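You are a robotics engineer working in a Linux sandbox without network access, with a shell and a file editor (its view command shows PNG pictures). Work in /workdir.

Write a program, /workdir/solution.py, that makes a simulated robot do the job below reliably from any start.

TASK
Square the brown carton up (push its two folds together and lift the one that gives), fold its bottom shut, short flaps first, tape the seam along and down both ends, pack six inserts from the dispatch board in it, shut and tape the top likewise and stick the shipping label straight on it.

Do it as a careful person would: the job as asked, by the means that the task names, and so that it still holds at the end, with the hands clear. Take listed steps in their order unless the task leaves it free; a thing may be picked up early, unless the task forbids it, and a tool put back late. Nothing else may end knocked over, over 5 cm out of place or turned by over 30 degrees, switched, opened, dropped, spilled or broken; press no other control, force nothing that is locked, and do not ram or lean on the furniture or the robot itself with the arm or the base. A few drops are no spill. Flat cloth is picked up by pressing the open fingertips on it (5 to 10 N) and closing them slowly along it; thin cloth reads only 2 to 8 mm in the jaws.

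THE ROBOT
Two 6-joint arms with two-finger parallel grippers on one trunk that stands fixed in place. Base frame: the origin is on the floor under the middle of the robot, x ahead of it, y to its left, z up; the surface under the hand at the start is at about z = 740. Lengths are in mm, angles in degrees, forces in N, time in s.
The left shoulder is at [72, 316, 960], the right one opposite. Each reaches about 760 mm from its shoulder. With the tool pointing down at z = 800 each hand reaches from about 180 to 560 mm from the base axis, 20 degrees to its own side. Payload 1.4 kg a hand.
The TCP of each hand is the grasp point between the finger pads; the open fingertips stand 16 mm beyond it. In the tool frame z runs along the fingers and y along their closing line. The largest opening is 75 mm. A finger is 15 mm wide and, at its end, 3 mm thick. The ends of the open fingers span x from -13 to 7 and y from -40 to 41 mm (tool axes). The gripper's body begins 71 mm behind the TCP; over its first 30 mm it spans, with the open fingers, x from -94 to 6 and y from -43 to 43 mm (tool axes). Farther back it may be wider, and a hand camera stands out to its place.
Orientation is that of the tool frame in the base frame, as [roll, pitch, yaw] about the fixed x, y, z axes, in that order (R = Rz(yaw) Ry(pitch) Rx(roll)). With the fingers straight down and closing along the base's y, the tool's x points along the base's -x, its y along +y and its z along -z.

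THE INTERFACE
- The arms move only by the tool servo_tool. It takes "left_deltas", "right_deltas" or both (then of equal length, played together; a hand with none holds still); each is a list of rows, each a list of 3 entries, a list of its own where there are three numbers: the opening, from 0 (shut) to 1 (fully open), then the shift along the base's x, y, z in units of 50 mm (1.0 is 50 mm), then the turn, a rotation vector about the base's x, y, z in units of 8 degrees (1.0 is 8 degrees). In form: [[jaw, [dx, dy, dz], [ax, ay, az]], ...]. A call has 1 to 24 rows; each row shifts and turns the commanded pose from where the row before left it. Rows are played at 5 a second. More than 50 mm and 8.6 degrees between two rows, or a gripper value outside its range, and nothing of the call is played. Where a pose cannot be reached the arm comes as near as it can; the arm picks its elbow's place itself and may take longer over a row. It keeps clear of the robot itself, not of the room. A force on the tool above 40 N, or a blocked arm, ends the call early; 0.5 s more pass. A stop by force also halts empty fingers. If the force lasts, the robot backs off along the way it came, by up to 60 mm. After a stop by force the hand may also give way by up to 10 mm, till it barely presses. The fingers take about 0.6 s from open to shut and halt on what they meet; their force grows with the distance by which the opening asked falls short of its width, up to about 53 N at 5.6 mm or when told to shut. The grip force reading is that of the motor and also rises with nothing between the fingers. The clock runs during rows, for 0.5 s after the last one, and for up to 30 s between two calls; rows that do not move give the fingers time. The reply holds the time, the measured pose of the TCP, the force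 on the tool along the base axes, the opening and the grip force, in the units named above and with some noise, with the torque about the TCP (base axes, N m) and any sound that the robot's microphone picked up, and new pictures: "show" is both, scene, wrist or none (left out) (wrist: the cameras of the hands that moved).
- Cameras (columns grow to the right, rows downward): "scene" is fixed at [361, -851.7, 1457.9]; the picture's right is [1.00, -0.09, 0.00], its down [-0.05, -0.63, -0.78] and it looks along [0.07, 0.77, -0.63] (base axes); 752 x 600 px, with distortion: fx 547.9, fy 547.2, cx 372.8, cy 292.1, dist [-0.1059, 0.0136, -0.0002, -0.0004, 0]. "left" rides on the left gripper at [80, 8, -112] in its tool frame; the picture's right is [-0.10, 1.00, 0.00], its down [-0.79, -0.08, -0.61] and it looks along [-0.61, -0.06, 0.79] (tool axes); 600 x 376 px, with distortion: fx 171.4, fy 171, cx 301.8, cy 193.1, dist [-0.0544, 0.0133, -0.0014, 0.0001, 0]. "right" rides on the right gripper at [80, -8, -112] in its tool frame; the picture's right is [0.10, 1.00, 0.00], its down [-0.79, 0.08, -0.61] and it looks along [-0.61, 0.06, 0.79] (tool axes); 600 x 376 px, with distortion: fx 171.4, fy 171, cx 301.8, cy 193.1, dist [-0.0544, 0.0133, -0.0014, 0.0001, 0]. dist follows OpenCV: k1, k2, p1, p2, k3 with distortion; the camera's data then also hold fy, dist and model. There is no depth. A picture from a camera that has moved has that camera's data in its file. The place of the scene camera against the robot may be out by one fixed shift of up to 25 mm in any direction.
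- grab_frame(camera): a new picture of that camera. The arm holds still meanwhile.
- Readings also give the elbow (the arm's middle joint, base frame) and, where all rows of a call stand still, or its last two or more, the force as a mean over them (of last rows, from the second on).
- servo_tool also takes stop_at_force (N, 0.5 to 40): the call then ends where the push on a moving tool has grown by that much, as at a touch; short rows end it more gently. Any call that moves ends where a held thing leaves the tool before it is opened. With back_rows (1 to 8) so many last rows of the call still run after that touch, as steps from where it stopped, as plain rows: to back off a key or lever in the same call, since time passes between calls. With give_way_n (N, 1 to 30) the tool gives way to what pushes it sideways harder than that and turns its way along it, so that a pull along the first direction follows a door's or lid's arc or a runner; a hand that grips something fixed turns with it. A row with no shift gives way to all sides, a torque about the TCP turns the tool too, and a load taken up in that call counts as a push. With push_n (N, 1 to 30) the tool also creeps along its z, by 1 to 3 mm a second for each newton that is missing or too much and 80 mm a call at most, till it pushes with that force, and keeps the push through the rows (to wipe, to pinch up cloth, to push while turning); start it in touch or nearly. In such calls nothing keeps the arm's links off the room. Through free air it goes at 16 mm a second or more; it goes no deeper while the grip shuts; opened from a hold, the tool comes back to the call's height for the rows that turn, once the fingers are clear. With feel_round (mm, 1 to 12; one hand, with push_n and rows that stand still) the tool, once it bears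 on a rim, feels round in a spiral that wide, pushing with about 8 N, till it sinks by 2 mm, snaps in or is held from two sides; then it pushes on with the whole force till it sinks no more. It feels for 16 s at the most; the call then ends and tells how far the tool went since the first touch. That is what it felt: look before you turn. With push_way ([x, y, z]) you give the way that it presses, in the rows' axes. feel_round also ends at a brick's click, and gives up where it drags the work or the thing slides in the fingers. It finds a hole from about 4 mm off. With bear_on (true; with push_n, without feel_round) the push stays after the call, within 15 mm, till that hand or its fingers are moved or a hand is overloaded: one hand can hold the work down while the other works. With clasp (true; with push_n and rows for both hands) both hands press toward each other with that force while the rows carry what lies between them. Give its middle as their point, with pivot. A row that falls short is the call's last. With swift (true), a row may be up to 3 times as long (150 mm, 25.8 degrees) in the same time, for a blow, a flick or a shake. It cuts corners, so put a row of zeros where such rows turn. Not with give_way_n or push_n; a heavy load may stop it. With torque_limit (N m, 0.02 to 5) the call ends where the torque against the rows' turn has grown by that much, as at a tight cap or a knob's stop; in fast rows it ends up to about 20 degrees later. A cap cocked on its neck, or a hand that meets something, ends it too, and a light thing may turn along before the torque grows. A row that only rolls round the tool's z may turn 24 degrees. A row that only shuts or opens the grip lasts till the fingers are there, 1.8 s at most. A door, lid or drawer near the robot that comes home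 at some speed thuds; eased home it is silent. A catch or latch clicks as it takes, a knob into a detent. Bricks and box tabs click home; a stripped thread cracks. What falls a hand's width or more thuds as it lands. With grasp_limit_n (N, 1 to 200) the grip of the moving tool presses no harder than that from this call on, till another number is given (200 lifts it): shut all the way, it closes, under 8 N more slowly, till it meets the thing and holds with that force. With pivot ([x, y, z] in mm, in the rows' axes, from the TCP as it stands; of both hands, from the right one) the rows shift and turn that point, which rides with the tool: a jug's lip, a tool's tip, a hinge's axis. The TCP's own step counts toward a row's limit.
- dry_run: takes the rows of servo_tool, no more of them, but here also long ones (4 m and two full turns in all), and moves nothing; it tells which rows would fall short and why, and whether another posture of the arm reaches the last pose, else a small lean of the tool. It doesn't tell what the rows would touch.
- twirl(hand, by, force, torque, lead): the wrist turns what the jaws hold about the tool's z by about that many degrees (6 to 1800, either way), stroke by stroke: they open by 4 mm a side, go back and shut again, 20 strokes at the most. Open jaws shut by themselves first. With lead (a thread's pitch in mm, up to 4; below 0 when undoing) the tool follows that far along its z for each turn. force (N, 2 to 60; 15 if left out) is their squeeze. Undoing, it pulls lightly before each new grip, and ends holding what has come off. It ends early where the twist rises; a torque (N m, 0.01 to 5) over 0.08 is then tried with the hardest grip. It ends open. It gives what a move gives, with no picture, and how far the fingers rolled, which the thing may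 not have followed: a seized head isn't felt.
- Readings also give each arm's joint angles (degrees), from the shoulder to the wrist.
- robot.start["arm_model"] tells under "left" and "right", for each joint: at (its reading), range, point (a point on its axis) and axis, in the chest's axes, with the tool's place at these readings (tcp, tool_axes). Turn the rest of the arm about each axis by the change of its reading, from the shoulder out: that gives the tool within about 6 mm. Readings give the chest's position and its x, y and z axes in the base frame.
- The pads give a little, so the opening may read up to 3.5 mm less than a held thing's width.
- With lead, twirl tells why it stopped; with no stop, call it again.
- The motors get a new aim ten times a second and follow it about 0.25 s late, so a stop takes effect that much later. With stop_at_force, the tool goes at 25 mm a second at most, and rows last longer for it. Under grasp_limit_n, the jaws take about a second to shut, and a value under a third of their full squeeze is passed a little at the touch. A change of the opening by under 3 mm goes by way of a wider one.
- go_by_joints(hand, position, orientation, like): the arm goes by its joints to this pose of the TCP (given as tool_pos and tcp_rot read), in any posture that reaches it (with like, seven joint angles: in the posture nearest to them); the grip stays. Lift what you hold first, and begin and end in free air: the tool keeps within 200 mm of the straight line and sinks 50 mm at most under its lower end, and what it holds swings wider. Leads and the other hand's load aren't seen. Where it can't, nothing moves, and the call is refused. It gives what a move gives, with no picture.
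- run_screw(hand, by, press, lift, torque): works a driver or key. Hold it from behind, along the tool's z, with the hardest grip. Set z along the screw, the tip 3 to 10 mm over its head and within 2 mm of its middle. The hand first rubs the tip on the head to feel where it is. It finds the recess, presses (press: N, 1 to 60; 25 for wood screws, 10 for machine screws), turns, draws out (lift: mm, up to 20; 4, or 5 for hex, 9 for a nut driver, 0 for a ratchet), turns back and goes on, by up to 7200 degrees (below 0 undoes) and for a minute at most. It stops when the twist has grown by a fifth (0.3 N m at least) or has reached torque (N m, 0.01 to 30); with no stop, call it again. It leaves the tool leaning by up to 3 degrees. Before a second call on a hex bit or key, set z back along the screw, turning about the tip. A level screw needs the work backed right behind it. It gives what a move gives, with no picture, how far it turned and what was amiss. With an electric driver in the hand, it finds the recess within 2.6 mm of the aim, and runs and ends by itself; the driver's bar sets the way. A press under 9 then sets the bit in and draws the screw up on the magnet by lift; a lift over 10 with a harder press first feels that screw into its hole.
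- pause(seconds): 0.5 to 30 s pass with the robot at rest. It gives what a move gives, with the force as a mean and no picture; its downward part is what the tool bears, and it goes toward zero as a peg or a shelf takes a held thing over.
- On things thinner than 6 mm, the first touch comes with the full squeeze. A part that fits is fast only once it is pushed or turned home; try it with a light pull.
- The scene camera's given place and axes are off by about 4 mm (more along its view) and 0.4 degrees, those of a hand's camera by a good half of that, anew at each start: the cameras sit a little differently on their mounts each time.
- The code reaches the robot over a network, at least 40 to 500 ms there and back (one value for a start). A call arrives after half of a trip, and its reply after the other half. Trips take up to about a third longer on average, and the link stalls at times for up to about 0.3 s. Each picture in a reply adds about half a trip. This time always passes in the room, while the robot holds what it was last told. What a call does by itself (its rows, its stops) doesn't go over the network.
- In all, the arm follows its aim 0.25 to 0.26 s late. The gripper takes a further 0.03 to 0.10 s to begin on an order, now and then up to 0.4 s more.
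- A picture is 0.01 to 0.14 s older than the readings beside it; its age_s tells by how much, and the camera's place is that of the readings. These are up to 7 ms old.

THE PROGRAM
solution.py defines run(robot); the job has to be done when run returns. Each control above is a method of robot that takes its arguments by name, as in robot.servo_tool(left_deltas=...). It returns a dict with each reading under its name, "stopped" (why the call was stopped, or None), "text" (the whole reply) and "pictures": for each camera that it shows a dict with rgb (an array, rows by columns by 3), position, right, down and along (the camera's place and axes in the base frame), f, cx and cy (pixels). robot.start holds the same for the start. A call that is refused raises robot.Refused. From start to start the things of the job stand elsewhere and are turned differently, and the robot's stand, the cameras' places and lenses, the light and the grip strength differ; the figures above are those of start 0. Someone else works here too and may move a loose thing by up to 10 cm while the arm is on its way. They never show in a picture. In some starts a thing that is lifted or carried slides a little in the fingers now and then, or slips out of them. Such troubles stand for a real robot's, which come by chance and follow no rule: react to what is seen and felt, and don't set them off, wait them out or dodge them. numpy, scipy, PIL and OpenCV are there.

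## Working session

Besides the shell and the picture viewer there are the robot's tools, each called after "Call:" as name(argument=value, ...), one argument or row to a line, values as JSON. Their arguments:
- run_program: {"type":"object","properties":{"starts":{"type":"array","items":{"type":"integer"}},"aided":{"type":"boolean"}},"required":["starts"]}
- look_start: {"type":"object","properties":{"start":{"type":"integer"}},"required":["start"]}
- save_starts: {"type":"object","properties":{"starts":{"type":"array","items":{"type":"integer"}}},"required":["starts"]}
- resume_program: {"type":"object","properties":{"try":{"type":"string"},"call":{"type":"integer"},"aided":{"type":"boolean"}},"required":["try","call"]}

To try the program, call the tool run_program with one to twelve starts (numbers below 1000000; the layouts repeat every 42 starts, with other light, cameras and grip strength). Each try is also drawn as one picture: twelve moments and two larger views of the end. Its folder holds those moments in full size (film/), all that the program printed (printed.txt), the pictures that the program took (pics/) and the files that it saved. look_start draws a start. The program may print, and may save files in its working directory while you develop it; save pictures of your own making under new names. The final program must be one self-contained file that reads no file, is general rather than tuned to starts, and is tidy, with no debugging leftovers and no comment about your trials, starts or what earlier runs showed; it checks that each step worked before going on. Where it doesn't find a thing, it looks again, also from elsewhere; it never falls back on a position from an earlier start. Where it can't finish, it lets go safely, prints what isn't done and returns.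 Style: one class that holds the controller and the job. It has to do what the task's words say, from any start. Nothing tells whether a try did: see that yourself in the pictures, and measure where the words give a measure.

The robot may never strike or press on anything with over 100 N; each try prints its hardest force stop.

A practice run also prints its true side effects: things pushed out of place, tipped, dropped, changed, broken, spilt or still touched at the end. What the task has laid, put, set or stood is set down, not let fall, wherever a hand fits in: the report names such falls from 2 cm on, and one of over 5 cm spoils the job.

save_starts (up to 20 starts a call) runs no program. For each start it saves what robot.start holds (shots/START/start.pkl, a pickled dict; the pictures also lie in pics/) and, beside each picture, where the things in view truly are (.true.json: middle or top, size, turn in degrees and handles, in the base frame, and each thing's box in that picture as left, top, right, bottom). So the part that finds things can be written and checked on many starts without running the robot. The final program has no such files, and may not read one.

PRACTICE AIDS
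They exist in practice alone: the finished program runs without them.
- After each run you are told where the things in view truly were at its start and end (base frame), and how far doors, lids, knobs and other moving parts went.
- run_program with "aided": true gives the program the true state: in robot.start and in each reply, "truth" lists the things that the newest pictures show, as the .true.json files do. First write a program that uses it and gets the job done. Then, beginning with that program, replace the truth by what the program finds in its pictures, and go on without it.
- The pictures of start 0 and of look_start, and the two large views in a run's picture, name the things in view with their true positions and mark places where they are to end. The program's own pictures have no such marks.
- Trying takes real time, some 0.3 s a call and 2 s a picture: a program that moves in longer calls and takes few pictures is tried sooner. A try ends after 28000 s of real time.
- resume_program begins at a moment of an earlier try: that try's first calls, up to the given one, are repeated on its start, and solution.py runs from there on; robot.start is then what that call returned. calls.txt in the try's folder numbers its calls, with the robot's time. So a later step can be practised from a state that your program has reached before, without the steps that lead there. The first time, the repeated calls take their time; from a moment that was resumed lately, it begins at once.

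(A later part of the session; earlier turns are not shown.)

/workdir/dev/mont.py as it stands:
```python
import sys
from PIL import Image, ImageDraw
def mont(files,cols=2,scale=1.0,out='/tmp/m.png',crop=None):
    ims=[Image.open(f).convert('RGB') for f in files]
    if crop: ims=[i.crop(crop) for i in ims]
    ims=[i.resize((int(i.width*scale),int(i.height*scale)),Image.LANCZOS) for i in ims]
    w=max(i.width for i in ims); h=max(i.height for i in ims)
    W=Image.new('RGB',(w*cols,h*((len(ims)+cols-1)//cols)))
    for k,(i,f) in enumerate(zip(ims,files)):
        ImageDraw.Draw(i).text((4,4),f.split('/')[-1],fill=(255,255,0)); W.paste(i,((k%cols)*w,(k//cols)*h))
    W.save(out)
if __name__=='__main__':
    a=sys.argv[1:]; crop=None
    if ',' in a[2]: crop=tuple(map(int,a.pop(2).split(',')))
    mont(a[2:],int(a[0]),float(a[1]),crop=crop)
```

```bash
cd /workdir; cat dev/src/60_tape.py; for s in 46 47 43; do J=1 bash dev/lg 220 060 $s | grep -v "stops so far: 1, the hardest at 40 N'\]\|stops so far: 2, the hardest at 40 N'\]" | sed -n '/checkpoint s01/,/checkpoint s02/p' | head -60; done
```

```text
    # ---------------------------------------------------------------- taping

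    @staticmethod
    def gun_on(carton, along, up, slope, across=0):
        """Poses of the gun with its roller at these places of the carton and its handle rising by slope."""
        gun = carton @ aligned(Y, stack(-cos(slope), 0, -sin(slope)))
        return placed(gun, ROLLER, put(carton, stack(along, across, up)))

    def rolling(self, *arguments):
        return self.gun_on(*arguments) @ inverse(self.held[RIGHT])

    def taping_place(self):
        """Where the carton should stand for the gun to go round it, with some room for error."""
        along, up, slope = np.transpose([(-160, 75, 85), (-155, 10, 92), (-150, 55, 90), (-50, 110, 66), (115, 75, 45),
                                         (150, 10, 40), (160, 110, 50)])

        def rating(x, y, yaw):
            y = y + 6 * (yaw - 155)
            place = np.c_[x, y, yaw]
            guns = self.gun_on(carton_frame(stack(x + 12 * np.sign(-along), y, yaw, 90), self.posture), along, up, slope)
            balls = put(guns[..., None, :, :], GUN_BALLS[:, :3])
            room = np.min([box_distance(balls, part) - GUN_BALLS[:, 3] for name in ("robot", "leaflet")
                           for part in self.things[name]], (0, 2, 3))
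            return np.min([self.rating(RIGHT, guns @ self.gun_grasp(10, 180), 0.3, ignore=("carton", "gun")), room / 15,
                           self.gap(place, 250, 180) / 20, self.on_table(place) / 20 - 5], 0)

        x, y, yaw = self.choose("tape the carton", rating, (430, 415, 445, 400, 460, 475, 490), (-30, -10, -60), (155, 145, 163))
        return np.array([x, y + 6 * (yaw - 155), yaw])

    def hold_flap(self):
        """The left hand folds the left long flap down and bears on it, which also keeps the carton in place."""
        for _ in range(3):
            values = np.tile(self.known["carton"], (4, 1))
            values[:, 6] = np.interp(range(4), (1, 3), (min(values[0, 6], 90), 90))
            carton, flap = carton_frame(values[0], self.posture), carton_parts(values, self.posture)[6][0]
            gun = solve(RIGHT, self.gun_on(carton, np.linspace(-110, 110, 9), ON_TOP, np.linspace(76, 46, 9))
                        @ self.gun_grasp(10, 180))

            def way(along, slope, about):
                tool = carton @ turn(Z, about) @ aligned(stack(0, cos(slope), -sin(slope)), Z)
                return placed(tool, HEEL, put(flap, stack(-along, 2, -7)) + np.outer((45, 0, 0, 0), Z))

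            poses = way(*self.choose("hold the flap", lambda *o: np.minimum(
                self.rating(LEFT, way(*o), 0, ignore=("carton",)),
                self.apart(RIGHT, gun, solve(LEFT, way(*o))[:, 3:]).min(-1) / 11),
                (35, 10, 60, -15), (46, 42, 50), (12, 0, 25, -12)))
            self.approach({LEFT: poses})
            self.look("carton", (12, 12, 4, 3, 12, 3, 12, 3, 0, 0, 0, 0), (LEFT,), [self.picture(LEFT)])
            if np.linalg.norm(self.known["carton"][:2] - values[0, :2]) < 8 and np.allclose(self.wanted(LEFT), poses[0], atol=1):
                self.move({LEFT: poses[1:]}, {LEFT: np.outer((0, -7, -13), Z)}, step=8)
                return self.expect(flaps=np.maximum(self.known["carton"][4:8], (0, 88, 90, 88)))
        raise RuntimeError("the carton is not where the hand would hold it")

    def let_flap_go(self):
        self.move({LEFT: [self.wanted(LEFT), shift(z=60) @ self.wanted(LEFT)]})
        self.expect(flaps=np.where(np.arange(4) == 2, max(self.known["carton"][4], 52), self.known["carton"][4:8]))

    def roll(self, carton, press, *places):
        """Rolls the roller along these places, pressing with this force in the carton's axes. Counts the tape's rips."""
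        poses, rips = self.rolling(carton, *places), self.rips
        self.move({RIGHT: poses[0]}, step=8, rest=False)
        self.track({RIGHT: poses}, {RIGHT: np.broadcast_to(carton, poses.shape)}, press, 7, free=press == 0)
        self.move({RIGHT: poses[-1]}, rest=False)
        return self.rips - rips

    def hover(self, carton, *places):
        """Leads the roller through the air."""
        self.move({RIGHT: eased(RIGHT, self.rolling(carton, *np.array(places, float).T), self.point[RIGHT])}, step=15)
        self.settle(RIGHT, within=3.5)
        self.check_gun()

    def tack(self, carton, harder):
        """Folds the right long flap down with the roller and fixes both flaps with a short piece of tape."""
        angles = np.linspace(min(self.known["carton"][4], 70), 90, 4)
        across, up = 85 - 77 * sin(angles) + 14 * cos(angles), 51 + 77 * cos(angles) + 14 * sin(angles)
        self.travel(RIGHT, self.rolling(carton, -55, up[0] + 25, 66, across[0] + 10))
        self.hover(carton, (-50, up[0] + 8, 70, across[0]))
        self.move({RIGHT: self.rolling(carton, -50, up, 70, across)}, {RIGHT: np.outer((0, -1, -3, -5), Z)},
                  step=8, rest=False)
        self.roll(carton, -(10 + harder) * Z, np.linspace(-50, 30, 5), ON_TOP, 70, np.array([6, 3, 2, 2, 2]))
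        self.hover(carton, (40, ON_TOP + 25, 70), (-100, ON_TOP + 25, 75), (-160, ON_TOP + 10, 85))

    def strip(self, carton, harder, wanted):
        """Lays the wanted parts of a strip up the far wall, along the seam and down the near wall."""
        rips = np.zeros(3)
        self.travel(RIGHT, eased(RIGHT, self.rolling(carton, -160, ON_TOP + 10, 85), self.point[RIGHT]))
        if wanted[0]:
            self.hover(carton, (-155, 10, 92), (-ON_WALL - 10, 10, 92))
            rips[0] = self.roll(carton, (6 + harder) * X, -ON_WALL, np.array([10, 10, 21, 32]), 92)
        self.hover(carton, (-ON_WALL - 10, 55, 90), (-130, ON_TOP + 12, 82), (-110, ON_TOP + 8, 76))
        if wanted[1]:
            along = np.r_[-110, np.linspace(-110, 110, 9)]
            rips[1] = self.roll(carton, -(9 + harder) * Z, along, ON_TOP, 61 - along * 15 / 110)
        self.hover(carton, (115, ON_TOP + 10, 45), (ON_WALL + 10, ON_TOP, 42), (ON_WALL + 10, 34, 40))
        if wanted[2]:
            rips[2] = self.roll(carton, -(6 + harder) * X, ON_WALL, np.array([34, 34, 22, 10]), 40)
        self.hover(carton, (ON_WALL + 15, 20, 42), (ON_WALL + 25, 90, 48))
        return rips

    def taped(self, carton):
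        """For places along the seam, whether the holding hand's camera sees tape there.

        The tape is redder than the card. Where glare pales it, it still hides the seam's dark line.
        """
        view = self.picture(LEFT)
        points = put(carton, stack(np.arange(-108, 109, 8)[:, None], np.r_[-12:13, 45:61], 53))
        colours = np.log(self.sample(view["rgb"], self.pixels(view, points)) + 8.0)
        redness, seam = colours[..., 0] - colours[..., 1], colours[:, :25, 0]
        red = np.median(redness[:, :25], 1) > np.median(redness[:, 25:]) + 0.045
        print("   red", "".join("#" if r else "." for r in red), (10 * np.ptp(seam, axis=1)).round().astype(int))  # DEBUG
        return red | (red.mean() > 0.5) & (np.ptp(seam, axis=1) < 0.2)

    def tape(self):
        """Tacks the long flaps down and tapes the seam and both ends, going over what is missing again."""
        if not self.load[RIGHT]:
            self.shift_gun(self.gun_rest())
            self.take_gun(180)
        self.hold_flap()
        rips = np.zeros(3)
        for attempt, aside in enumerate((0, 0, -9, 9, 0)):
            self.glance(LEFT, "carton", (8, 8, 3, 2, 0 if rips.any() else 25, 0, 0, 0, 0, 0, 0, 0))
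            carton = carton_frame(self.known["carton"], self.posture)
            if self.taped(carton).sum() < 3:
                self.tack(carton @ shift(0, aside), min(attempt, 2))
            seam = self.taped(carton)
            if seam.sum() < 3:
                continue
            self.expect(flaps=np.full(4, 90))
            wanted = [rips[0] < 2, not seam.all(), rips[2] < 2]
            rips += self.strip(carton @ shift(0, aside), min(attempt, 2), wanted)
            print("   rips", rips)  # DEBUG
            if min(rips[::2]) >= 2 - (attempt > 1) and self.taped(carton).all():
                break
        else:
            raise RuntimeError("the tape does not stick all along the seam")
        self.let_flap_go()
        self.park(LEFT)
        self.lay_gun(self.gun_rest())
== checkpoint s01 call 55 t 116.1 real 232
 look carton [513.3 -18.4 86.7 2.2 0 0 0 0 0 0 0 0] 0.54 = [511.9 -13.7 747 -3.3] bW=178 lW=2 tilt 0
 shove [513.3 -18.4 86.7] [460 -7.4 88.6] -5.45346763481745 7.4526442875231
 choose slide the carton [115 25 85] 1.06
 choose slide the carton [115 10 85] 1.05
 look carton [461.1 -4.3 88.6 2.2 0 0 0 0 0 0 0 0] 0.44 = [462.6 -1.7 747 -1.6] bW=178 lW=2 tilt 0
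 shove [461.1 -4.3 88.6] [456.3 -3.3 90.9] 10.545756984893416 16.548769838272534
 choose slide the carton [115 25 85] 1.06
 choose slide the carton [115 25 85] 1.06
 look carton [461.7 -4.1 89 2.2 0 0 0 0 0 0 0 0] 0.43 = [462.1 -1.7 747 -1.2] bW=178 lW=2 tilt 0
 choose stop the fold [16 0 38 -20] 1.04
 choose lift the fold [9 30 -15 0] 0.33
 [101] ! ['stops so far: 1, the hardest at 40 N', 'stopped in row 8 (left hand): the force on the tool passed its limit at 40 N (the readings are from after the stop); the commanded pose is now the measured one']
FAIL square the carton up square_up:1119>lift_fold:1058>move:1883>move:446>follow:422 the arm was stopped: stopped in row 8 (left hand): the force on the tool passed its limit at 40 N (the readings are from after the sto
[101] at t=218 | l p[461.2 202.7 745.9] e[0 0 0] o0 | r p[425.6 -217.9 742.7] e[0 0 0] o0 = None bW=178 lW=2 tilt False
Trying to square the carton up: the arm was stopped: stopped in row 8 (left hand): the force on the tool passed its limit at 40 N (the readings are from after the stop); the commanded pose is now the measured one.
 look carton [464.2 -10.9 87.6 2.2 0 0 0 0 0 0 0 0] 0.53 = [463 -7.7 747 -2.6] bW=178 lW=2 tilt 0
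 shove [464.2 -10.9 87.6] [462.8 -4.8 92] 1.9278401451531693 15.143261943110275
 choose slide the carton [115 25 85] 1.06
 choose slide the carton [115 25 85] 1.06
 look carton [464.9 -8.6 91.1 2.2 0 0 0 0 0 0 0 0] 0.43 = None bW=178 lW=2 tilt False
 choose stop the fold [16 0 38 -10] 1.04
 choose lift the fold [9 0 -15 -20] 0.06
 [138] ! ['stops so far: 2, the hardest at 40 N', 'stopped in row 9 (right hand): the arm was blocked (hand on something outside); the commanded pose is now the measured one']
FAIL square the carton up square_up:1119>lift_fold:1061>press:1050>move:1883>move:446 the arm was stopped: stopped in row 9 (right hand): the arm was blocked (hand on something outside); the commanded pose is now the mea
[138] at t=287 | l p[462.9 198.3 742.3] e[0 0 0] o0 | r p[467.9 -211.9 754.2] e[0 0 0] o0 = [465.5 -3.2 752 1.1] bW=175 lW=5 tilt 0
Trying to square the carton up: the arm was stopped: stopped in row 9 (right hand): the arm was blocked (hand on something outside); the commanded pose is now the measured one.
 look carton [466.7 -4.6 91.1 2.2 0 0 0 0 0 0 0 0] 0.46 = [465.5 -3.7 747 1.1] bW=178 lW=2 tilt 0
 shove [466.7 -4.6 91.1] [456.2 -4.1 91.3] 11.06019398031175 16.432641799305628
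 choose slide the carton [115 25 85] 1.06
 choose slide the carton [115 25 85] 1.06
 look carton [462.9 -4.7 90.8 2.2 0 0 0 0 0 0 0 0] 0.41 = [464.5 -3.7 747 1.1] bW=178 lW=2 tilt 0
 choose stop the fold [16 0 38 -10] 1.04
 choose lift the fold [9 0 -15 -20] 0.26
 [173] ! ['stops so far: 3, the hardest at 40 N', 'stopped in row 7 (left hand): the force on the tool passed its limit at 40 N (the readings are from after the stop); the commanded pose is now the measured one']
FAIL square the carton up square_up:1119>lift_fold:1058>move:1883>move:446>follow:422 the arm was stopped: stopped in row 7 (left hand): the force on the tool passed its limit at 40 N (the readings are from after the sto
[173] at t=349 | l p[459.6 203.1 742.2] e[0 0 0] o0 | r p[469.2 -215.7 744.1] e[0 0 0] o0 = [464.6 -1.7 747 1.1] bW=178 lW=2 tilt 0
Trying to square the carton up: the arm was stopped: stopped in row 7 (left hand): the force on the tool passed its limit at 40 N (the readings are from after the stop); the commanded pose is now the measured one.
 [175] ! ['stops so far: 3, the hardest at 40 N']
 [176] ! ['stops so far: 3, the hardest at 40 N']
 [177] ! ['stops so far: 3, the hardest at 40 N']
 [178] ! ['stops so far: 3, the hardest at 40 N']
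Not done: square the carton up, stand it up, fold its bottom shut, tape the bottom, turn it over, pack the inserts, fold its top shut, tape the top, put the tape gun back, stick the label on, confirm the label
== checkpoint s02 call 178 t 360.8 real 580
== checkpoint s01 call 55 t 135.1 real 295
 look carton [486.7 39.3 95 2.2 0 0 0 0 0 0 0 0] 0.53 = [487.7 40.1 747 5.1] bW=178 lW=2 tilt 0
 shove [486.7 39.3 95] [391.5 54.4 89.4] 4.333676467581199 21.539891465111737
 choose slide the carton [115 25 85] 1.06
 choose slide the carton [115 10 85] 1.05
 look carton [390.7 54.5 90.4 2.2 0 0 0 0 0 0 0 0] 0.43 = [395.1 55.9 747 0.7] bW=178 lW=2 tilt 0
 choose stop the fold [16 0 38 -20] 1.04
 choose lift the fold [16 0 -15 0] 1.02
 span 421 393
 [88] ! ['stops so far: 1, the hardest at 40 N', 'stopped in row 4 (left hand): the force on the tool passed its limit at 40 N (the readings are from after the stop); the commanded pose is now the measured one']
FAIL square the carton up square_up:1119>lift_fold:1070>move:1883>move:446>follow:422 the arm was stopped: stopped in row 4 (left hand): the force on the tool passed its limit at 40 N (the readings are from after the sto
[88] at t=241 | l p[386.1 252.3 741.8] e[0 0 0] o0 | r p[389.4 2.4 884.2] e[0 0 0] o0 = None bW=89 lW=91 tilt False
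Trying to square the carton up: the arm was stopped: stopped in row 4 (left hand): the force on the tool passed its limit at 40 N (the readings are from after the stop); the commanded pose is now the measured one.
 look carton [401.4 58 100.3 2.2 0 0 0 0 0 0 0 0] 0.13
 look wide carton [403.3 54.5 99 2.2 0 0 0 0 0 0 0 0] 0.15
 look carton [393.6 53.4 98 2.2 0 0 0 0 0 0 0 0] 0.13
 look wide carton [303.4 42.3 99.2 2.2 0 0 0 0 0 0 0 0] 0.16
 look carton [392.9 56.8 99.6 2.2 0 0 0 0 0 0 0 0] 0.12
 look wide carton [277.5 53.9 91.2 2.2 0 0 0 0 0 0 0 0] 0.17 = [392.5 65.4 790.5 -260.4] bW=147 lW=33 tilt 0
FAIL square the carton up square_up:1110>look_at_carton:953>look:1877>look:948 the carton is not to be seen
[107] at t=297 | l p[335 209.6 892.6] e[5.1 -0.5 2.5] o0 | r p[284.5 47.1 901.9] e[1.8 -10 -0.9] o0 = [392.5 65.4 790.5 -260.4] bW=147 lW=33 tilt 0
Trying to square the carton up: the carton is not to be seen.
 look carton [392 52.8 98.5 2.2 0 0 0 0 0 0 0 0] 0.19
 look wide carton [392 52.8 98.5 2.2 0 0 0 0 0 0 0 0] 0.19
 look carton [392 52.5 98.5 2.2 0 0 0 0 0 0 0 0] 0.17
 look wide carton [277.2 53.2 90.9 2.2 0 0 0 0 0 0 0 0] 0.18
 look carton [392 52.7 98.8 2.2 0 0 0 0 0 0 0 0] 0.14
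 look wide carton [392 52.7 98.8 2.2 0 0 0 0 0 0 0 0] 0.14 = None bW=147 lW=33 tilt False
FAIL square the carton up square_up:1110>look_at_carton:953>look:1877>look:948 the carton is not to be seen
[124] at t=345 | l p[404.9 159.9 954.9] e[0.2 -1.9 -1.8] o0 | r p[365.5 -75.4 865.6] e[1.9 -8.1 3.2] o0 = [392.5 65.4 790.5 -260.4] bW=147 lW=33 tilt 0
Trying to square the carton up: the carton is not to be seen.
Not done: square the carton up, stand it up, fold its bottom shut, tape the bottom, turn it over, pack the inserts, fold its top shut, tape the top, put the tape gun back, stick the label on, confirm the label
== checkpoint s02 call 129 t 364.6 real 631
== checkpoint s01 call 55 t 118.0 real 273
 look carton [506.4 -52 88.9 2.2 0 0 0 0 0 0 0 0] 0.49 = [508 -49.3 747 -1.3] bW=178 lW=2 tilt 0
 shove [506.4 -52 88.9] [401.3 -31.5 91.2] -3.0 22.503508676366167
 choose slide the carton [115 25 85] 1.06
 choose slide the carton [115 10 85] 1.05
 look carton [407.5 -29.7 91.3 2.2 0 0 0 0 0 0 0 0] 0.4 = None bW=178 lW=2 tilt False
 choose stop the fold [16 15 18 -20] 1.04
 choose lift the fold [9 0 -15 0] 1.0
 span 423 320
 look carton [413.2 -66.9 93.6 3.9 -0.2 -0.4 0.6 0.4 0 0 0 0] 0.49 = [414.8 -64 747 3.7] bW=178 lW=2 tilt 0
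 choose stop the fold [16 0 28 -10] 1.05
 choose lift the fold [16 0 -15 -20] -0.01
 span 419 328
 look carton [398.6 -111.9 97.3 5.7 -0 -1 1 -0.1 0 0 0 0] 0.24
 look wide carton [399.1 -122.6 97.3 3.7 1.4 -0.5 0.1 0 0 0 0 0] 0.42 = [402.8 -119.3 747 7.8] bW=178 lW=2 tilt 0
 choose stop the fold [16 0 38 0] 1.05
 choose lift the fold [9 0 -15 -20] -0.04
 span 427 392
 [112] ! ['stops so far: 1, the hardest at 40 N', 'stopped in row 6 (left hand): the force on the tool passed its limit at 40 N (the readings are from after the stop); the commanded pose is now the measured one']
FAIL square the carton up square_up:1119>lift_fold:1070>move:1883>move:446>follow:422 the arm was stopped: stopped in row 6 (left hand): the force on the tool passed its limit at 40 N (the readings are from after the sto
[112] at t=274 | l p[383.1 77.6 743.3] e[0 0 0] o0 | r p[410.1 -187.8 912.9] e[0 0 0] o0 = [400.6 -54.3 828.5 -262.6] bW=97 lW=83 tilt 0
Trying to square the carton up: the arm was stopped: stopped in row 6 (left hand): the force on the tool passed its limit at 40 N (the readings are from after the stop); the commanded pose is now the measured one.
 look carton [397.9 -122.8 93.2 29 1.4 -0.5 0.1 0 0 0 0 0] 0.42 = [400.3 -119.8 782.5 -266.7] bW=153 lW=27 tilt 0
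 choose stop the fold [16 0 38 0] 1.04
 choose lift the fold [16 0 -15 0] 1.03
 span 402 390
 look carton [400.7 -101.7 92.9 56.6 1.2 1.3 -0.8 2.5 0 0 0 0] 0.42 = [402.4 -100.8 814 92.5] bW=124 lW=56 rW=56 tilt False
 choose stop the edge [55 0 -10] 1.04
 choose bend the carton [0 -10] 1.03
 look carton [395.3 -74.8 91.3 89.7 0.7 1.6 -1.7 2.9 0 0 0 0] 0.34
 look wide carton [395.7 -75.1 91 89.7 2.3 2 -1.4 3.9 0 0 0 0] 0.35
 look carton [395.8 -80.5 91 90.9 1.8 0.7 -3.1 1.8 0 0 0 0] 0.36
 look wide carton [395.8 -80.5 91 90.9 1.8 0.7 -3.1 1.8 0 0 0 0] 0.36 = [397.5 -76.4 829 91.3] bW=89 lW=91 rW=91 tilt 0
Done: square the carton up
== checkpoint s02 call 156 t 378.0 real 644
```

```bash
cd /workdir; ls runs/060_start46 | head -50; sed -n '98,103p' runs/060_start46/calls.txt | cut -c1-400; grep -n "lift_fold" -A3 dev/job.py | head; sed -n '1058p;1061p;1070p' solution.py; grep -h "^gauge\|^offsets" runs/060_start4[367]/log.txt runs/060_start48/log.txt
```

```text
calls.txt
fail0101_scene.png
fail0138_scene.png
fail0173_scene.png
film
film.png
log.txt
look0059.pk
look0078.pk
look0097.pk
look0110.pk
look0130.pk
look0147.pk
look0167.pk
pics
printed.txt
s00.pkl
s01.pkl
s02.pkl
solution.py
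98 209.2 s servo_tool
99 213.9 s servo_tool
100 216.1 s servo_tool
101 218.2 s servo_tool
102 218.3 s grab_frame
103 220.9 s servo_tool
1023:    def lift_fold(self, attempt):
1024-        """Pushes the folds together, lifts the right one until the walls are past square, and lets it back."""
1025-        floor, rest = self.floor_frame(), self.known["carton"][3]
1026-        inward, slide, pitches = floor[:3, 0], 105 * (rest < 20), (0, -10, -20, -30, -40, 10)
--
1118:                self.lift_fold(attempt)
1119-            else:
1120-                self.overbend()
1121-            self.look_at_carton(skew=35, place=45)
        self.move({LEFT: left[1:3], RIGHT: right[1:3]}, {h: [-2 * Z, -2 * Z - 3 * h * inward] for h in HANDS}, step=4)
        press(2, [3])
        self.move({LEFT: left[3], RIGHT: right[10]}, {LEFT: -Z - 4 * inward, RIGHT: 2.5 * inward - Z}, step=10)
offsets {1: array([-0.4, -0.1,  0. ,  1.8,  2. , -0.4]), -1: array([ 1.5,  0.3, -0.2, -1.5,  1.5, -0.3])}
gauge [-0.4 -0.6] 1.04 residual [-0.2 -0.1  0.8 -0.2 -1.  -0.3  0.4  0.6]
offsets {1: array([ 0.8,  0.1,  0.1, -0.2,  1.3,  2.3]), -1: array([-0.4, -0. , -0. ,  1.3,  0.3,  4.3])}
gauge [-3.9  3.9] -0.57 residual [-0.2 -3.4  1.9  1.1 -2.1  1.4  0.4  0.9]
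offsets {1: array([ 0.2,  0.2,  0.4,  1.2,  1.4, -0.1]), -1: array([ 1.1,  0.1, -0.1,  0.5,  2.4, -0.8])}
gauge [-6.  -1.9] 0.41 residual [ 0.   1.9  0.3 -0.3 -0.2 -1.1 -0.1 -0.4]
offsets {1: array([-0.3,  0.1, -0.1,  1.7,  0.2, -0.5]), -1: array([ 0.8,  0.3,  0.1, -0.4,  0.8, -2.1])}
gauge [-3.8 -3. ] 0.61 residual [ 0.  -0.2  1.5 -0.7 -0.8  0.4 -0.7  0.5]
```

```bash
cd /workdir; python3 dev/mont.py 2 1 runs/060_start46/fail0101_scene.png runs/060_start46/fail0138_scene.png runs/060_start47/fail0088_scene.png runs/060_start43/fail0112_scene.png
```

```text
(no output)
```

View /tmp/m.png

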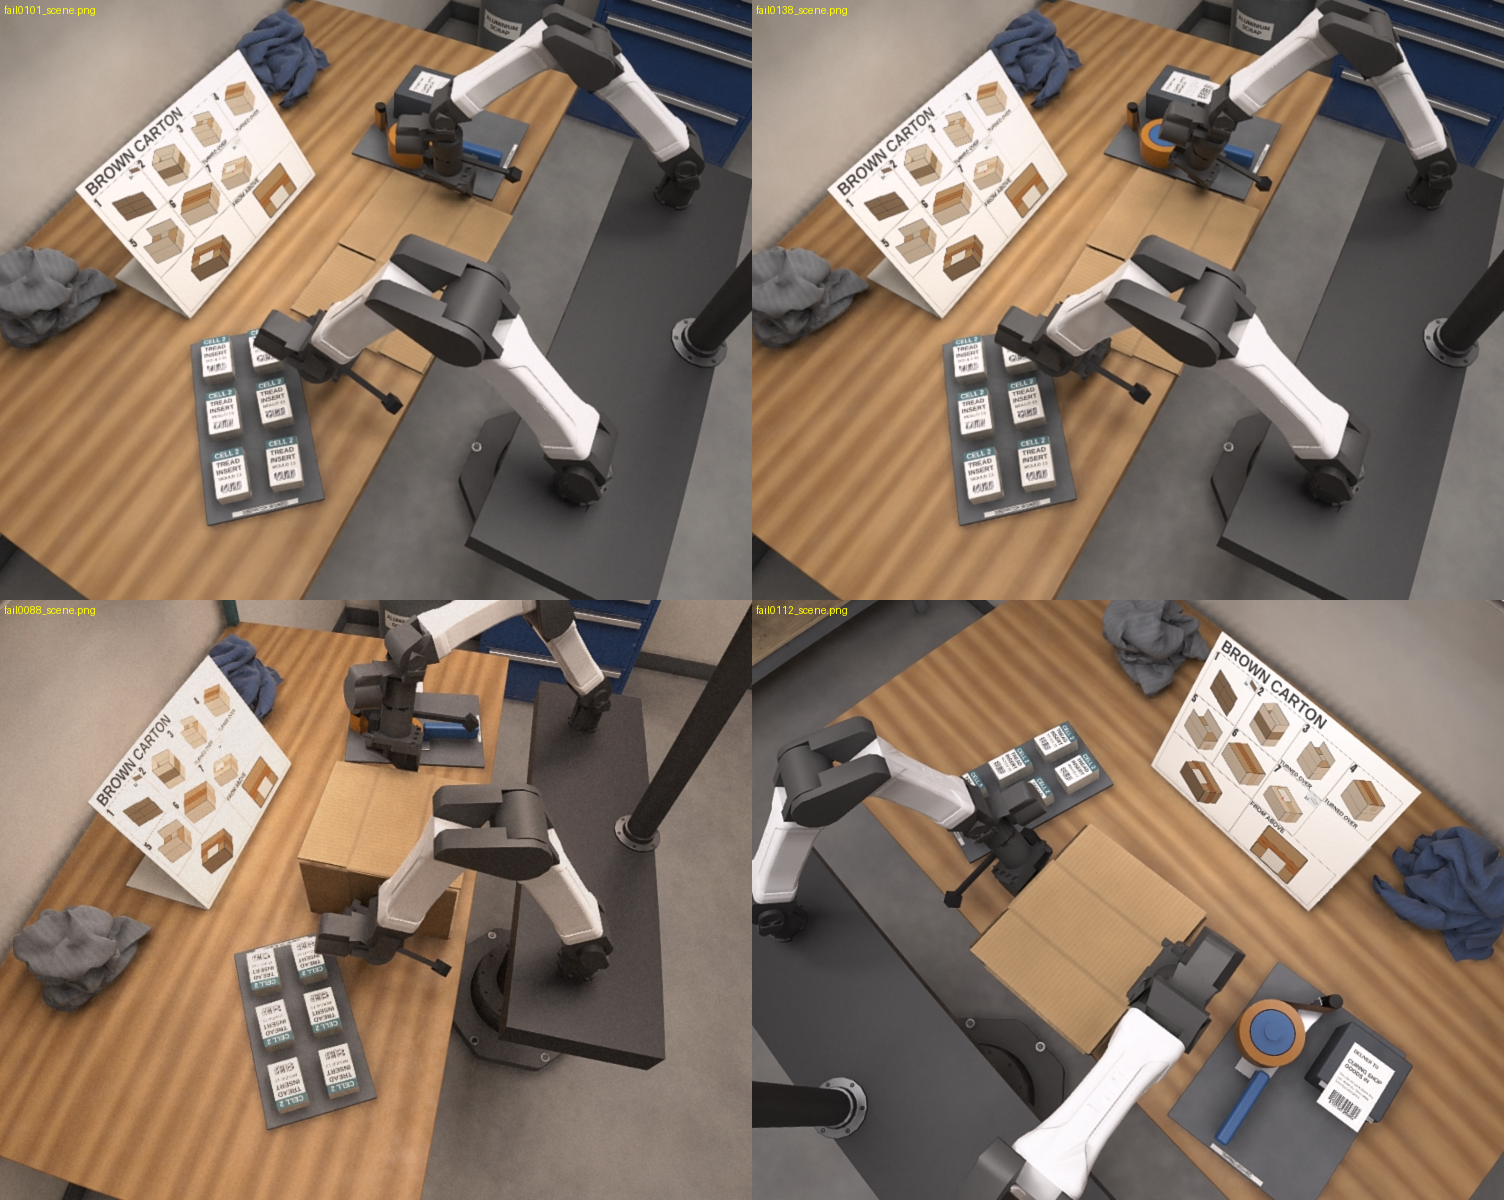

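```bash
cd /workdir; sed -i "s/^cd \/workdir\/runs; n=\(.*\)| grep -Ev '^ \*(File/cd \/workdir\/runs; n=\1| grep -Ev \"! ..stops so far[^']*'.\$\" | grep -Ev '^ *(File/" dev/lg; sed -i "s/x=\[l for l in r\['text'\].split('\\\\n') if l and not l.startswith(('t:',/x=[l for l in r['text'].split('\\\\n') if l and not l.startswith(('t:','stops so far',/" dev/dv.py; grep -c "stops so far" dev/dv.py; for s in 49 50; do J=1 bash dev/lg 200 060 $s | sed -n '/checkpoint s05/,/checkpoint s06/p' | head -24; done; J=1 bash dev/lg 200 060 42 | sed -n '/checkpoint s05/,$p' | head -40;  J=1 bash dev/lg 170 060 45 | sed -n '/checkpoint s06/,$p' | head -70
```

```text
1
== checkpoint s05 call 367 t 767.2 real 1369
 look carton [439.8 -45.9 162.5 87.3 90.1 89.4 89.8 90.1 0 0 0 0] 0.47 = [439.5 -44.6 876 -200] bB=90 bW=92 fB=90 fT=2 lB=90 lW=88 rB=90 tilt 90
 choose turn the carton over [55 42 60 0] 1.02
 choose turn the carton over [55 54 45 -60] 1.02
 look carton [449.8 -3.3 183.6 86.8 1 2.8 4.2 4.1 90 90 90 90] 0.33
 look wide carton [345.6 -17.2 181.7 89.9 -0.6 2 1.5 -0.9 90 90 90 90] 0.45 = [346.4 -15.3 863.5 -178.3] bB=90 bW=92 fB=90 lB=90 lW=88 tilt 88
 choose turn the carton over [55 54 60 -90] 0.87
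 choose turn the carton over [55 54 60 -90] 1.02
 [384] ! ["left hand out of reach, approached as far as the arm can: row 16 (row 16: the arm would meet the robot's body; short by 5.0 mm and 3.0 degrees)"]
FAIL turn it over turn_over:1566>tumble:1156>approach:576>travel:568>follow:422 the arm fell short of its way
[386] at t=816 | l p[298.5 98.2 857.8] e[-0.6 0.8 -0.8] o0 | r p[420.6 -153.5 1004.1] e[0.3 0.1 -0.4] o0 = [346.4 -15.3 863.5 -178.3] bB=90 bT=2 bW=92 fB=90 lW=88 tilt 88
Trying to turn it over: the arm fell short of its way.
 look carton [345.7 -16.7 181.6 89.7 1.6 -1.7 -1.1 -1.8 90 90 90 90] 0.51 = [346.4 -15.3 863.5 -178.3] bB=90 bT=2 bW=92 lW=88 tilt 88
 choose turn the carton over [55 54 60 -90] 0.89
 choose turn the carton over [55 54 60 -90] 1.02
 [395] ! ["left hand out of reach, approached as far as the arm can: row 8 (row 8: the arm would meet the robot's body; short by 4.0 mm and 1.0 degrees)"]
FAIL turn it over turn_over:1566>tumble:1156>approach:576>travel:568>follow:422 the arm fell short of its way
[397] at t=840 | l p[296.7 102.1 863.3] e[-3.4 0 -1.9] o0 | r p[299.7 -170.2 1007.1] e[-0.2 0.2 0.2] o0 = [346.4 -15.3 863.5 -178.3] bB=90 bT=2 bW=92 fB=90 lW=88 tilt 88
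Trying to turn it over: the arm fell short of its way.
 look carton [344.4 -17.9 182.4 90.4 8.3 -2.3 5.2 -0.6 90 90 90 90] 0.49 = [346.4 -15.3 863.5 -178.3] bB=90 bT=2 bW=92 fB=90 lW=88 tilt 88
 choose turn the carton over [55 54 60 -90] 0.82
 choose turn the carton over [55 54 60 -90] 1.02
 [406] ! ["left hand out of reach, approached as far as the arm can: row 9 (row 9: the arm would meet the robot's body; short by 4.0 mm and 0.0 degrees)"]
FAIL turn it over turn_over:1566>tumble:1156>approach:576>travel:568>follow:422 the arm fell short of its way
== checkpoint s05 call 378 t 823.3 real 1628
 look carton [446.5 -37.2 158 87.2 89 90 90.2 90.3 0 0 0 0] 0.5 = [445.1 -36.7 876 157.9] bB=90 bW=92 fB=89 lB=90 lW=88 rB=90 rW=88 tilt 90
 choose turn the carton over [55 42 60 -30] 1.03
 choose turn the carton over [55 54 45 -60] 1.0
 [389] ! ['heard: thud']
 look carton [445.6 -11.8 188.5 94.7 3.5 0.3 1.7 -0.3 90 90 90 90] 0.18
 look wide carton [489.9 -80.9 176.7 90.8 0.1 1.8 3.2 0.1 90 90 90 90] 0.25
 look carton [458.6 -20.4 178.8 92.7 0.4 1.9 -2 -1.2 90 90 90 90] 0.17
 look wide carton [547 -19.2 179.9 88.4 4.1 -2.3 -0.6 -2.7 90 90 90 90] 0.22
 look carton [459.2 -16.8 180 91.3 3.8 -1.9 -2.1 1.7 90 90 90 90] 0.16
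 look wide carton [459.5 -15.8 180.3 94.1 3.4 3.9 -1.3 -0.6 90 90 90 90] 0.17 = [533.2 -20.5 793 -179.5] bB=90 bW=92 rB=90 rW=88 tilt 91
FAIL turn it over turn_over:1565>look_at_carton:953>look:1877>look:948 the carton is not to be seen
[402] at t=893 | l p[345.4 127.6 973.9] e[-0.5 1.5 2.3] o0 | r p[349.6 -144.9 1022.6] e[-1.1 -0.2 2.9] o0 = [533.2 -20.5 793 -179.5] bB=90 bW=92 rB=90 rW=88 tilt 91
Trying to turn it over: the carton is not to be seen.
 look carton [459 -17.4 179.3 90.4 3.6 2.8 3.9 1.6 90 90 90 90] 0.23
 look wide carton [459 -17.4 179.3 90.4 3.6 2.8 3.9 1.6 90 90 90 90] 0.23
 look carton [460 -15.4 180.1 93.3 -1.2 1.4 2.9 2.9 90 90 90 90] 0.2
 look wide carton [460.2 -17.1 179.5 93 -1 0.8 0 2.3 90 90 90 90] 0.2
 look carton [460 -17.7 179.8 92.5 2.1 -0.4 1.4 2.3 90 90 90 90] 0.2
 look wide carton [460 -17.7 179.8 92.5 2.1 -0.4 1.4 2.3 90 90 90 90] 0.2 = [533.2 -20.5 793 -179.5] bW=92 fB=89 rB=90 rW=88 tilt 91
FAIL turn it over turn_over:1565>look_at_carton:953>look:1877>look:948 the carton is not to be seen
[420] at t=951 | l p[371.3 101.8 1031.2] e[0.2 1.5 6] o0 | r p[348.7 -128.9 1014.2] e[-0.8 -0.4 1] o0 = [533.2 -20.5 793 -179.5] bW=92 fB=89 rB=90 rW=88 tilt 91
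Trying to turn it over: the carton is not to be seen.
 look carton [459.5 -13.5 179.7 87.3 1.2 3.3 1.3 1.6 90 90 90 90] 0.22
== checkpoint s05 call 330 t 663.3 real 1205
 look carton [442.4 -55.1 152.8 88 89.9 89.8 90.2 90 0 0 0 0] 0.45 = [443 -54 876 -209.4] bB=90 bW=92 fB=90 lB=90 lW=88 rB=90 tilt 90
 choose turn the carton over [55 42 60 -30] 1.03
 choose turn the carton over [45 54 45 -90] 0.94
 look carton [427.3 -23.1 181.5 89.3 2.2 4.2 5.3 2.8 90 90 90 90] 0.41 = [428.5 -20.1 863.5 -179.7] bW=92 fB=90 lB=90 lW=88 tilt 88
 choose turn the carton over [55 42 60 -30] 1.02
 choose turn the carton over [55 42 60 0] 1.02
Done: turn it over
== checkpoint s06 call 357 t 733.0 real 1317
 look carton [392.9 11.7 178.4 93 1 0.2 1.8 1.3 90 90 90 90] 0.53 = [395.4 11.4 793 -179] bW=92 fB=90 rW=88 tilt 90
 choose pack -85 -32 insert 6 [0 37 -12 6] 0.5
 look insert 6 [554.9 370.6 -44.9] 0.62
 glance carton [394.2 8.6 179.2 92.7 2.7 0.5 1 1.7 90 90 90 90] 0.38
 choose pack -85 30 insert 3 [0 37 -12 6] 0.57
 look insert 3 [498.6 430.2 -48.8] 0.63
 [393] ! ['stopped in row 6 (left hand): the held thing left the tool; the commanded pose is now the measured one']
FAIL pack the inserts pack:1626>pack_one:1598>move:1883>move:446>follow:422 the arm was stopped: stopped in row 6 (left hand): the held thing left the tool; the commanded pose is now the measured one
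[393] at t=806 | l p[503.7 432.8 820.4] e[0 0 0] o0 | r p[317.8 -482.7 996.6] e[0 0 0] o0 = [395.4 11.4 793 -179] bW=92 lW=88 tilt 90
Trying to pack the inserts: the arm was stopped: stopped in row 6 (left hand): the held thing left the tool; the commanded pose is now the measured one.
 look carton [392.5 10.5 178.8 93 3.3 3.4 0 0.1 90 90 90 90] 0.51 = [395.4 11.4 793 -1.2] bB=90 bW=92 lW=88 rB=90 rW=88 tilt 90
 choose pack -85 30 insert 3 [0 37 -12 6] 0.55
FAIL pack the inserts pack:1626>pack_one:1595>pick:1812>pick:1323>look:1881 'NoneType' object is not subscriptable
[404] at t=827 | l p[500.3 430.1 833.8] e[-1.6 0.1 -0.8] o69 | r p[341 -147 974.7] e[0.3 2.5 1.5] o0 = [395.4 11.4 793 -179] bW=92 rB=90 rW=88 tilt 90
:np.mean(widths)}; return super().pick(hand,name,height,grasp,jaw,widths,*a,**k)
 values = self.look(name, (15, 15, 6), (hand,), [self.picture(hand)])
 pickle.dump(dict(name=name,guess=g,spread=spread,posture=s.posture,views=[slim(v) for v in s.last_fit[0]],got=s.known[name],gauge=s.gauge,things=s.things),open(f'look{s.n:04}.pk','wb')); s.last_fit=N
TypeError: 'NoneType' object is not subscriptable
[405] died t=827 | l p[500.3 430.1 833.8] e[-1.6 0.1 -0.8] o69 | r p[341 -147 974.7] e[0.3 2.5 1.5] o0 = [395.4 11.4 793 -179] bW=92 rB=90 rW=88 tilt 90
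== checkpoint died call 406 t 827.3 real 1487
== checkpoint s06 call 404 t 769.2 real 1384
 look carton [402.8 16.7 186.2 92.6 -0.3 1.1 10.9 1.7 90 90 90 90] 0.44 = [406.9 14.7 792.5 -172.3] bB=90 bT=6 bW=92 fB=90 rW=88 tilt 90
 choose pack -85 -32 insert 6 [0 37 -12 6] 0.17
 look insert 6 [540.6 400.7 -57.9] 0.39
 look wide insert 6 [498.7 465.5 -61.5] 0.47
 choose pack -85 -32 insert 6 [0 37 -12 6] 0.17
 look insert 6 [497.1 470.8 -59.8] 0.39
 look wide insert 6 [536.3 405.1 -55.6] 0.46
 choose pack -85 -32 insert 6 [0 37 -12 6] 0.17
 look insert 6 [541.4 399.9 -56.7] 0.41
 glance carton [405.4 10.9 185.4 93.3 2.4 2.6 7.2 3.1 90 90 90 90] 0.41
 choose pack -85 30 insert 3 [0 37 -12 6] 0.58
 look insert 3 [497.9 469.7 -60] 0.42
 glance carton [410.5 10 184.1 93.4 3.2 0 7.1 2.4 90 90 90 90] 0.38
 choose drag -1 [2 -35 -20 0] 1.02
 look carton [406.4 -22.7 89.1 91.5 7.3 -2 1.6 -6.9 90 90 90 90] 0.42 = [406.6 -18.3 792 88.8] bT=5 bW=92 lW=88 rW=88 tilt 90
 choose pack -85 -32 insert 5 [0 37 -12 6] 0.45
 look insert 5 [454.4 347.6 -58.3] 0.42
 choose pack -85 -32 insert 5 [0 37 -12 6] 0.45
 look insert 5 [455.9 353.1 -52.8] 0.29
 look wide insert 5 [429.1 392.9 -51.5] 0.5
 choose pack -85 -32 insert 4 [0 37 -12 6] 0.45
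 look insert 4 [368.2 293 -58.9] 0.53
 glance carton [406.6 -22.8 88.2 93 4.9 -3 -4.3 -1 90 90 90 90] 0.4
 choose pack -85 30 insert 1 [0 37 -12 6] 0.47
 look insert 1 [324.5 364.5 -57.2] 0.53
 [544] ! ["left hand out of reach, approached as far as the arm can: row 2 (row 2: the arm would meet the robot's body; short by 8.0 mm and 0.0 degrees)", 'stops so far: 
FAIL pack the inserts pack:1626>pack_one:1595>pick:1812>pick:1327>move:1883 the arm fell short of its way
[546] at t=1008 | l p[317.9 364 808] e[-2.7 -0.2 -1.5] o69 | r p[313.6 -482.1 988.9] e[-0.2 -0.3 0.1] o0 = None lB=90 lW=88 tilt 90
Trying to pack the inserts: the arm fell short of its way.
 look carton [404.4 -19.9 88.4 95 8.2 0.7 0.9 0.8 90 90 90 90] 0.45 = [406.6 -18.3 792 88.8] bT=5 bW=92 lW=88 rB=90 rW=88 tilt 90
 choose pack -85 30 insert 1 [0 37 -12 6] 0.35
 look insert 1 [324.5 363.1 -57.6] 0.53
 [560] ! ["left hand out of reach, approached as far as the arm can: row 3 (row 3: the arm would meet the robot's body; short by 11.0 mm and 0.0 degrees)", 'stops so far:
FAIL pack the inserts pack:1626>pack_one:1595>pick:1812>pick:1327>move:1883 the arm fell short of its way
[562] at t=1031 | l p[325 365.6 810.8] e[-0.7 -0.2 -0.4] o69 | r p[367 -177.9 987.6] e[-0.2 0.6 -0] o0 = [406.6 -18.3 792 88.8] bT=5 bW=92 lW=88 rB=90 rW=88 tilt 90
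Trying to pack the inserts: the arm fell short of its way.
 look carton [404.5 -19.5 88.5 94 8.2 1.1 2.9 1.1 90 90 90 90] 0.44 = [406.6 -18.3 792 88.8] bT=5 bW=92 lB=90 lW=88 rB=90 rW=88 tilt 90
 choose pack -85 30 insert 1 [0 37 -12 6] 0.35
 look insert 1 [324.2 364.4 -57.2] 0.54
 [574] ! ["left hand out of reach, approached as far as the arm can: row 3 (row 3: the arm would meet the robot's body; short by 12.0 mm and 0.0 degrees)", 'stops so far:
FAIL pack the inserts pack:1626>pack_one:1595>pick:1812>pick:1327>move:1883 the arm fell short of its way
[576] at t=1055 | l p[323.2 364.2 809.9] e[-1.2 0.1 -0.3] o69 | r p[359 -163 966.6] e[-0.1 0.5 0.1] o0 = [406.6 -18.3 792 88.8] bB=90 bT=5 bW=92 lW=88 rB=90 rW=88 tilt 90
Trying to pack the inserts: the arm fell short of its way.
Not done: pack the inserts, fold its top shut, tape the top, put the tape gun back, stick the label on, confirm the label
== checkpoint s07 call 581 t 1065.2 real 1927
 choose take the tape gun [10 0] 1.0
 look gun [345.4 -349.5 -92.1] 0.51
 look gun [436.8 -296 -2.9] 0.42
```

```bash
cd /workdir; ls runs/060_start43/film runs/060_start50/film | head -30; grep -n "look gun\|look label\|found" runs/060_start43/log.txt runs/060_start50/log.txt | cut -c10-120; python3 dev/mont.py 4 0.55 runs/060_start43/film/*.png
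```

```text
runs/060_start43/film:
00_0s.png
01_56s.png
02_101s.png
03_199s.png
04_308s.png
05_436s.png
06_676s.png
07_893s.png
08_1105s.png
09_1360s.png
10_1539s.png
11_1784s.png

runs/060_start50/film:
00_0s.png
01_41s.png
02_85s.png
03_116s.png
04_202s.png
05_282s.png
06_393s.png
07_548s.png
08_752s.png
09_888s.png
10_957s.png
11_1066s.png
start43/log.txt:3:   found table edge [282.3   0.    0.7] 0.43
start43/log.txt:4:   found leaflet [749.4 -55.6  -0.5] 0.56
start43/log.txt:5:   found carton [507.1 -50.7  88.8   2.2] 0.49
start43/log.txt:6:   found taping board [ 490.7 -399.9  -85.9] 0.44
start43/log.txt:7:   found gun [ 489.  -330.2    5.7] 0.53
start43/log.txt:8:   found label [ 539.1 -467.1  -86. ] 0.56
start43/log.txt:9:   found dispatch board [527.2 290.   79.3] 0.56
start43/log.txt:10:   found insert 1 [621.9 230.5  80.1] 0.64
start43/log.txt:11:   found insert 2 [522.2 249.7  81.3] 0.64
start43/log.txt:12:   found insert 3 [422.4 268.6  77.5] 0.64
start43/log.txt:13:   found insert 4 [636.8 311.3  78.4] 0.59
start43/log.txt:14:   found insert 5 [537.1 330.2  79.6] 0.61
start43/log.txt:15:   found insert 6 [437.2 348.9  80.2] 0.64
start43/log.txt:220:   look gun [ 487.6 -345.1   10.8] 0.18
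start43/log.txt:226:   look gun [ 488.6 -379.7   10.6] 0.53
start43/log.txt:241:   look gun [ 388.5 -400.   -86.2] 0.6
start43/log.txt:247:   look gun [ 388.9 -402.7  -85.6] 0.46
start43/log.txt:660:   look gun [ 391.5 -395.1  -85.3] 0.49
start43/log.txt:780:   look gun [ 391.2 -393.7  -85.5] 0.54
start43/log.txt:795:   look gun [ 483.7 -328.5    6.5] 0.55
start43/log.txt:919:   look label [ 545.1 -477.1  -84.6] 0.33
start43/log.txt:922:   look label [ 547.6 -509.4  -82.2] 0.7
start50/log.txt:3:   found table edge [275.4   0.   -0.3] 0.48
start50/log.txt:4:   found leaflet [679.9 -21.8   0.3] 0.6
start50/log.txt:5:   found carton [461.3 -25.1  64.3   2.2] 0.47
start50/log.txt:6:   found taping board [ 516.8 -438.   -75. ] 0.47
start50/log.txt:7:   found gun [ 501.6 -369.2   16.9] 0.55
start50/log.txt:8:   found label [ 576.7 -493.6  -75.2] 0.64
start50/log.txt:9:   found dispatch board [461.5 364.9  73.7] 0.57
start50/log.txt:10:   found insert 1 [549.9 296.1  74.3] 0.62
start50/log.txt:11:   found insert 2 [452.7 324.9  74.9] 0.66
start50/log.txt:12:   found insert 3 [355.2 353.7  71.4] 0.64
start50/log.txt:13:   found insert 4 [572.7 374.6  72.3] 0.61
start50/log.txt:14:   found insert 5 [475.5 403.3  73.2] 0.62
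start50/log.txt:15:   found insert 6 [378.  432.1  74.8] 0.61
start50/log.txt:70:   look gun [ 500.2 -369.    17. ] 0.54
start50/log.txt:71:   look gun [ 429.  -452.   -90.9] 0.59
start50/log.txt:73:   look gun [ 428.  -454.2  -89.8] 0.49
start50/log.txt:174:   look gun [ 432.2 -441.7  -89.4] 0.57
start50/log.txt:175:   look gun [ 502.3 -367.    15.2] 0.6
```

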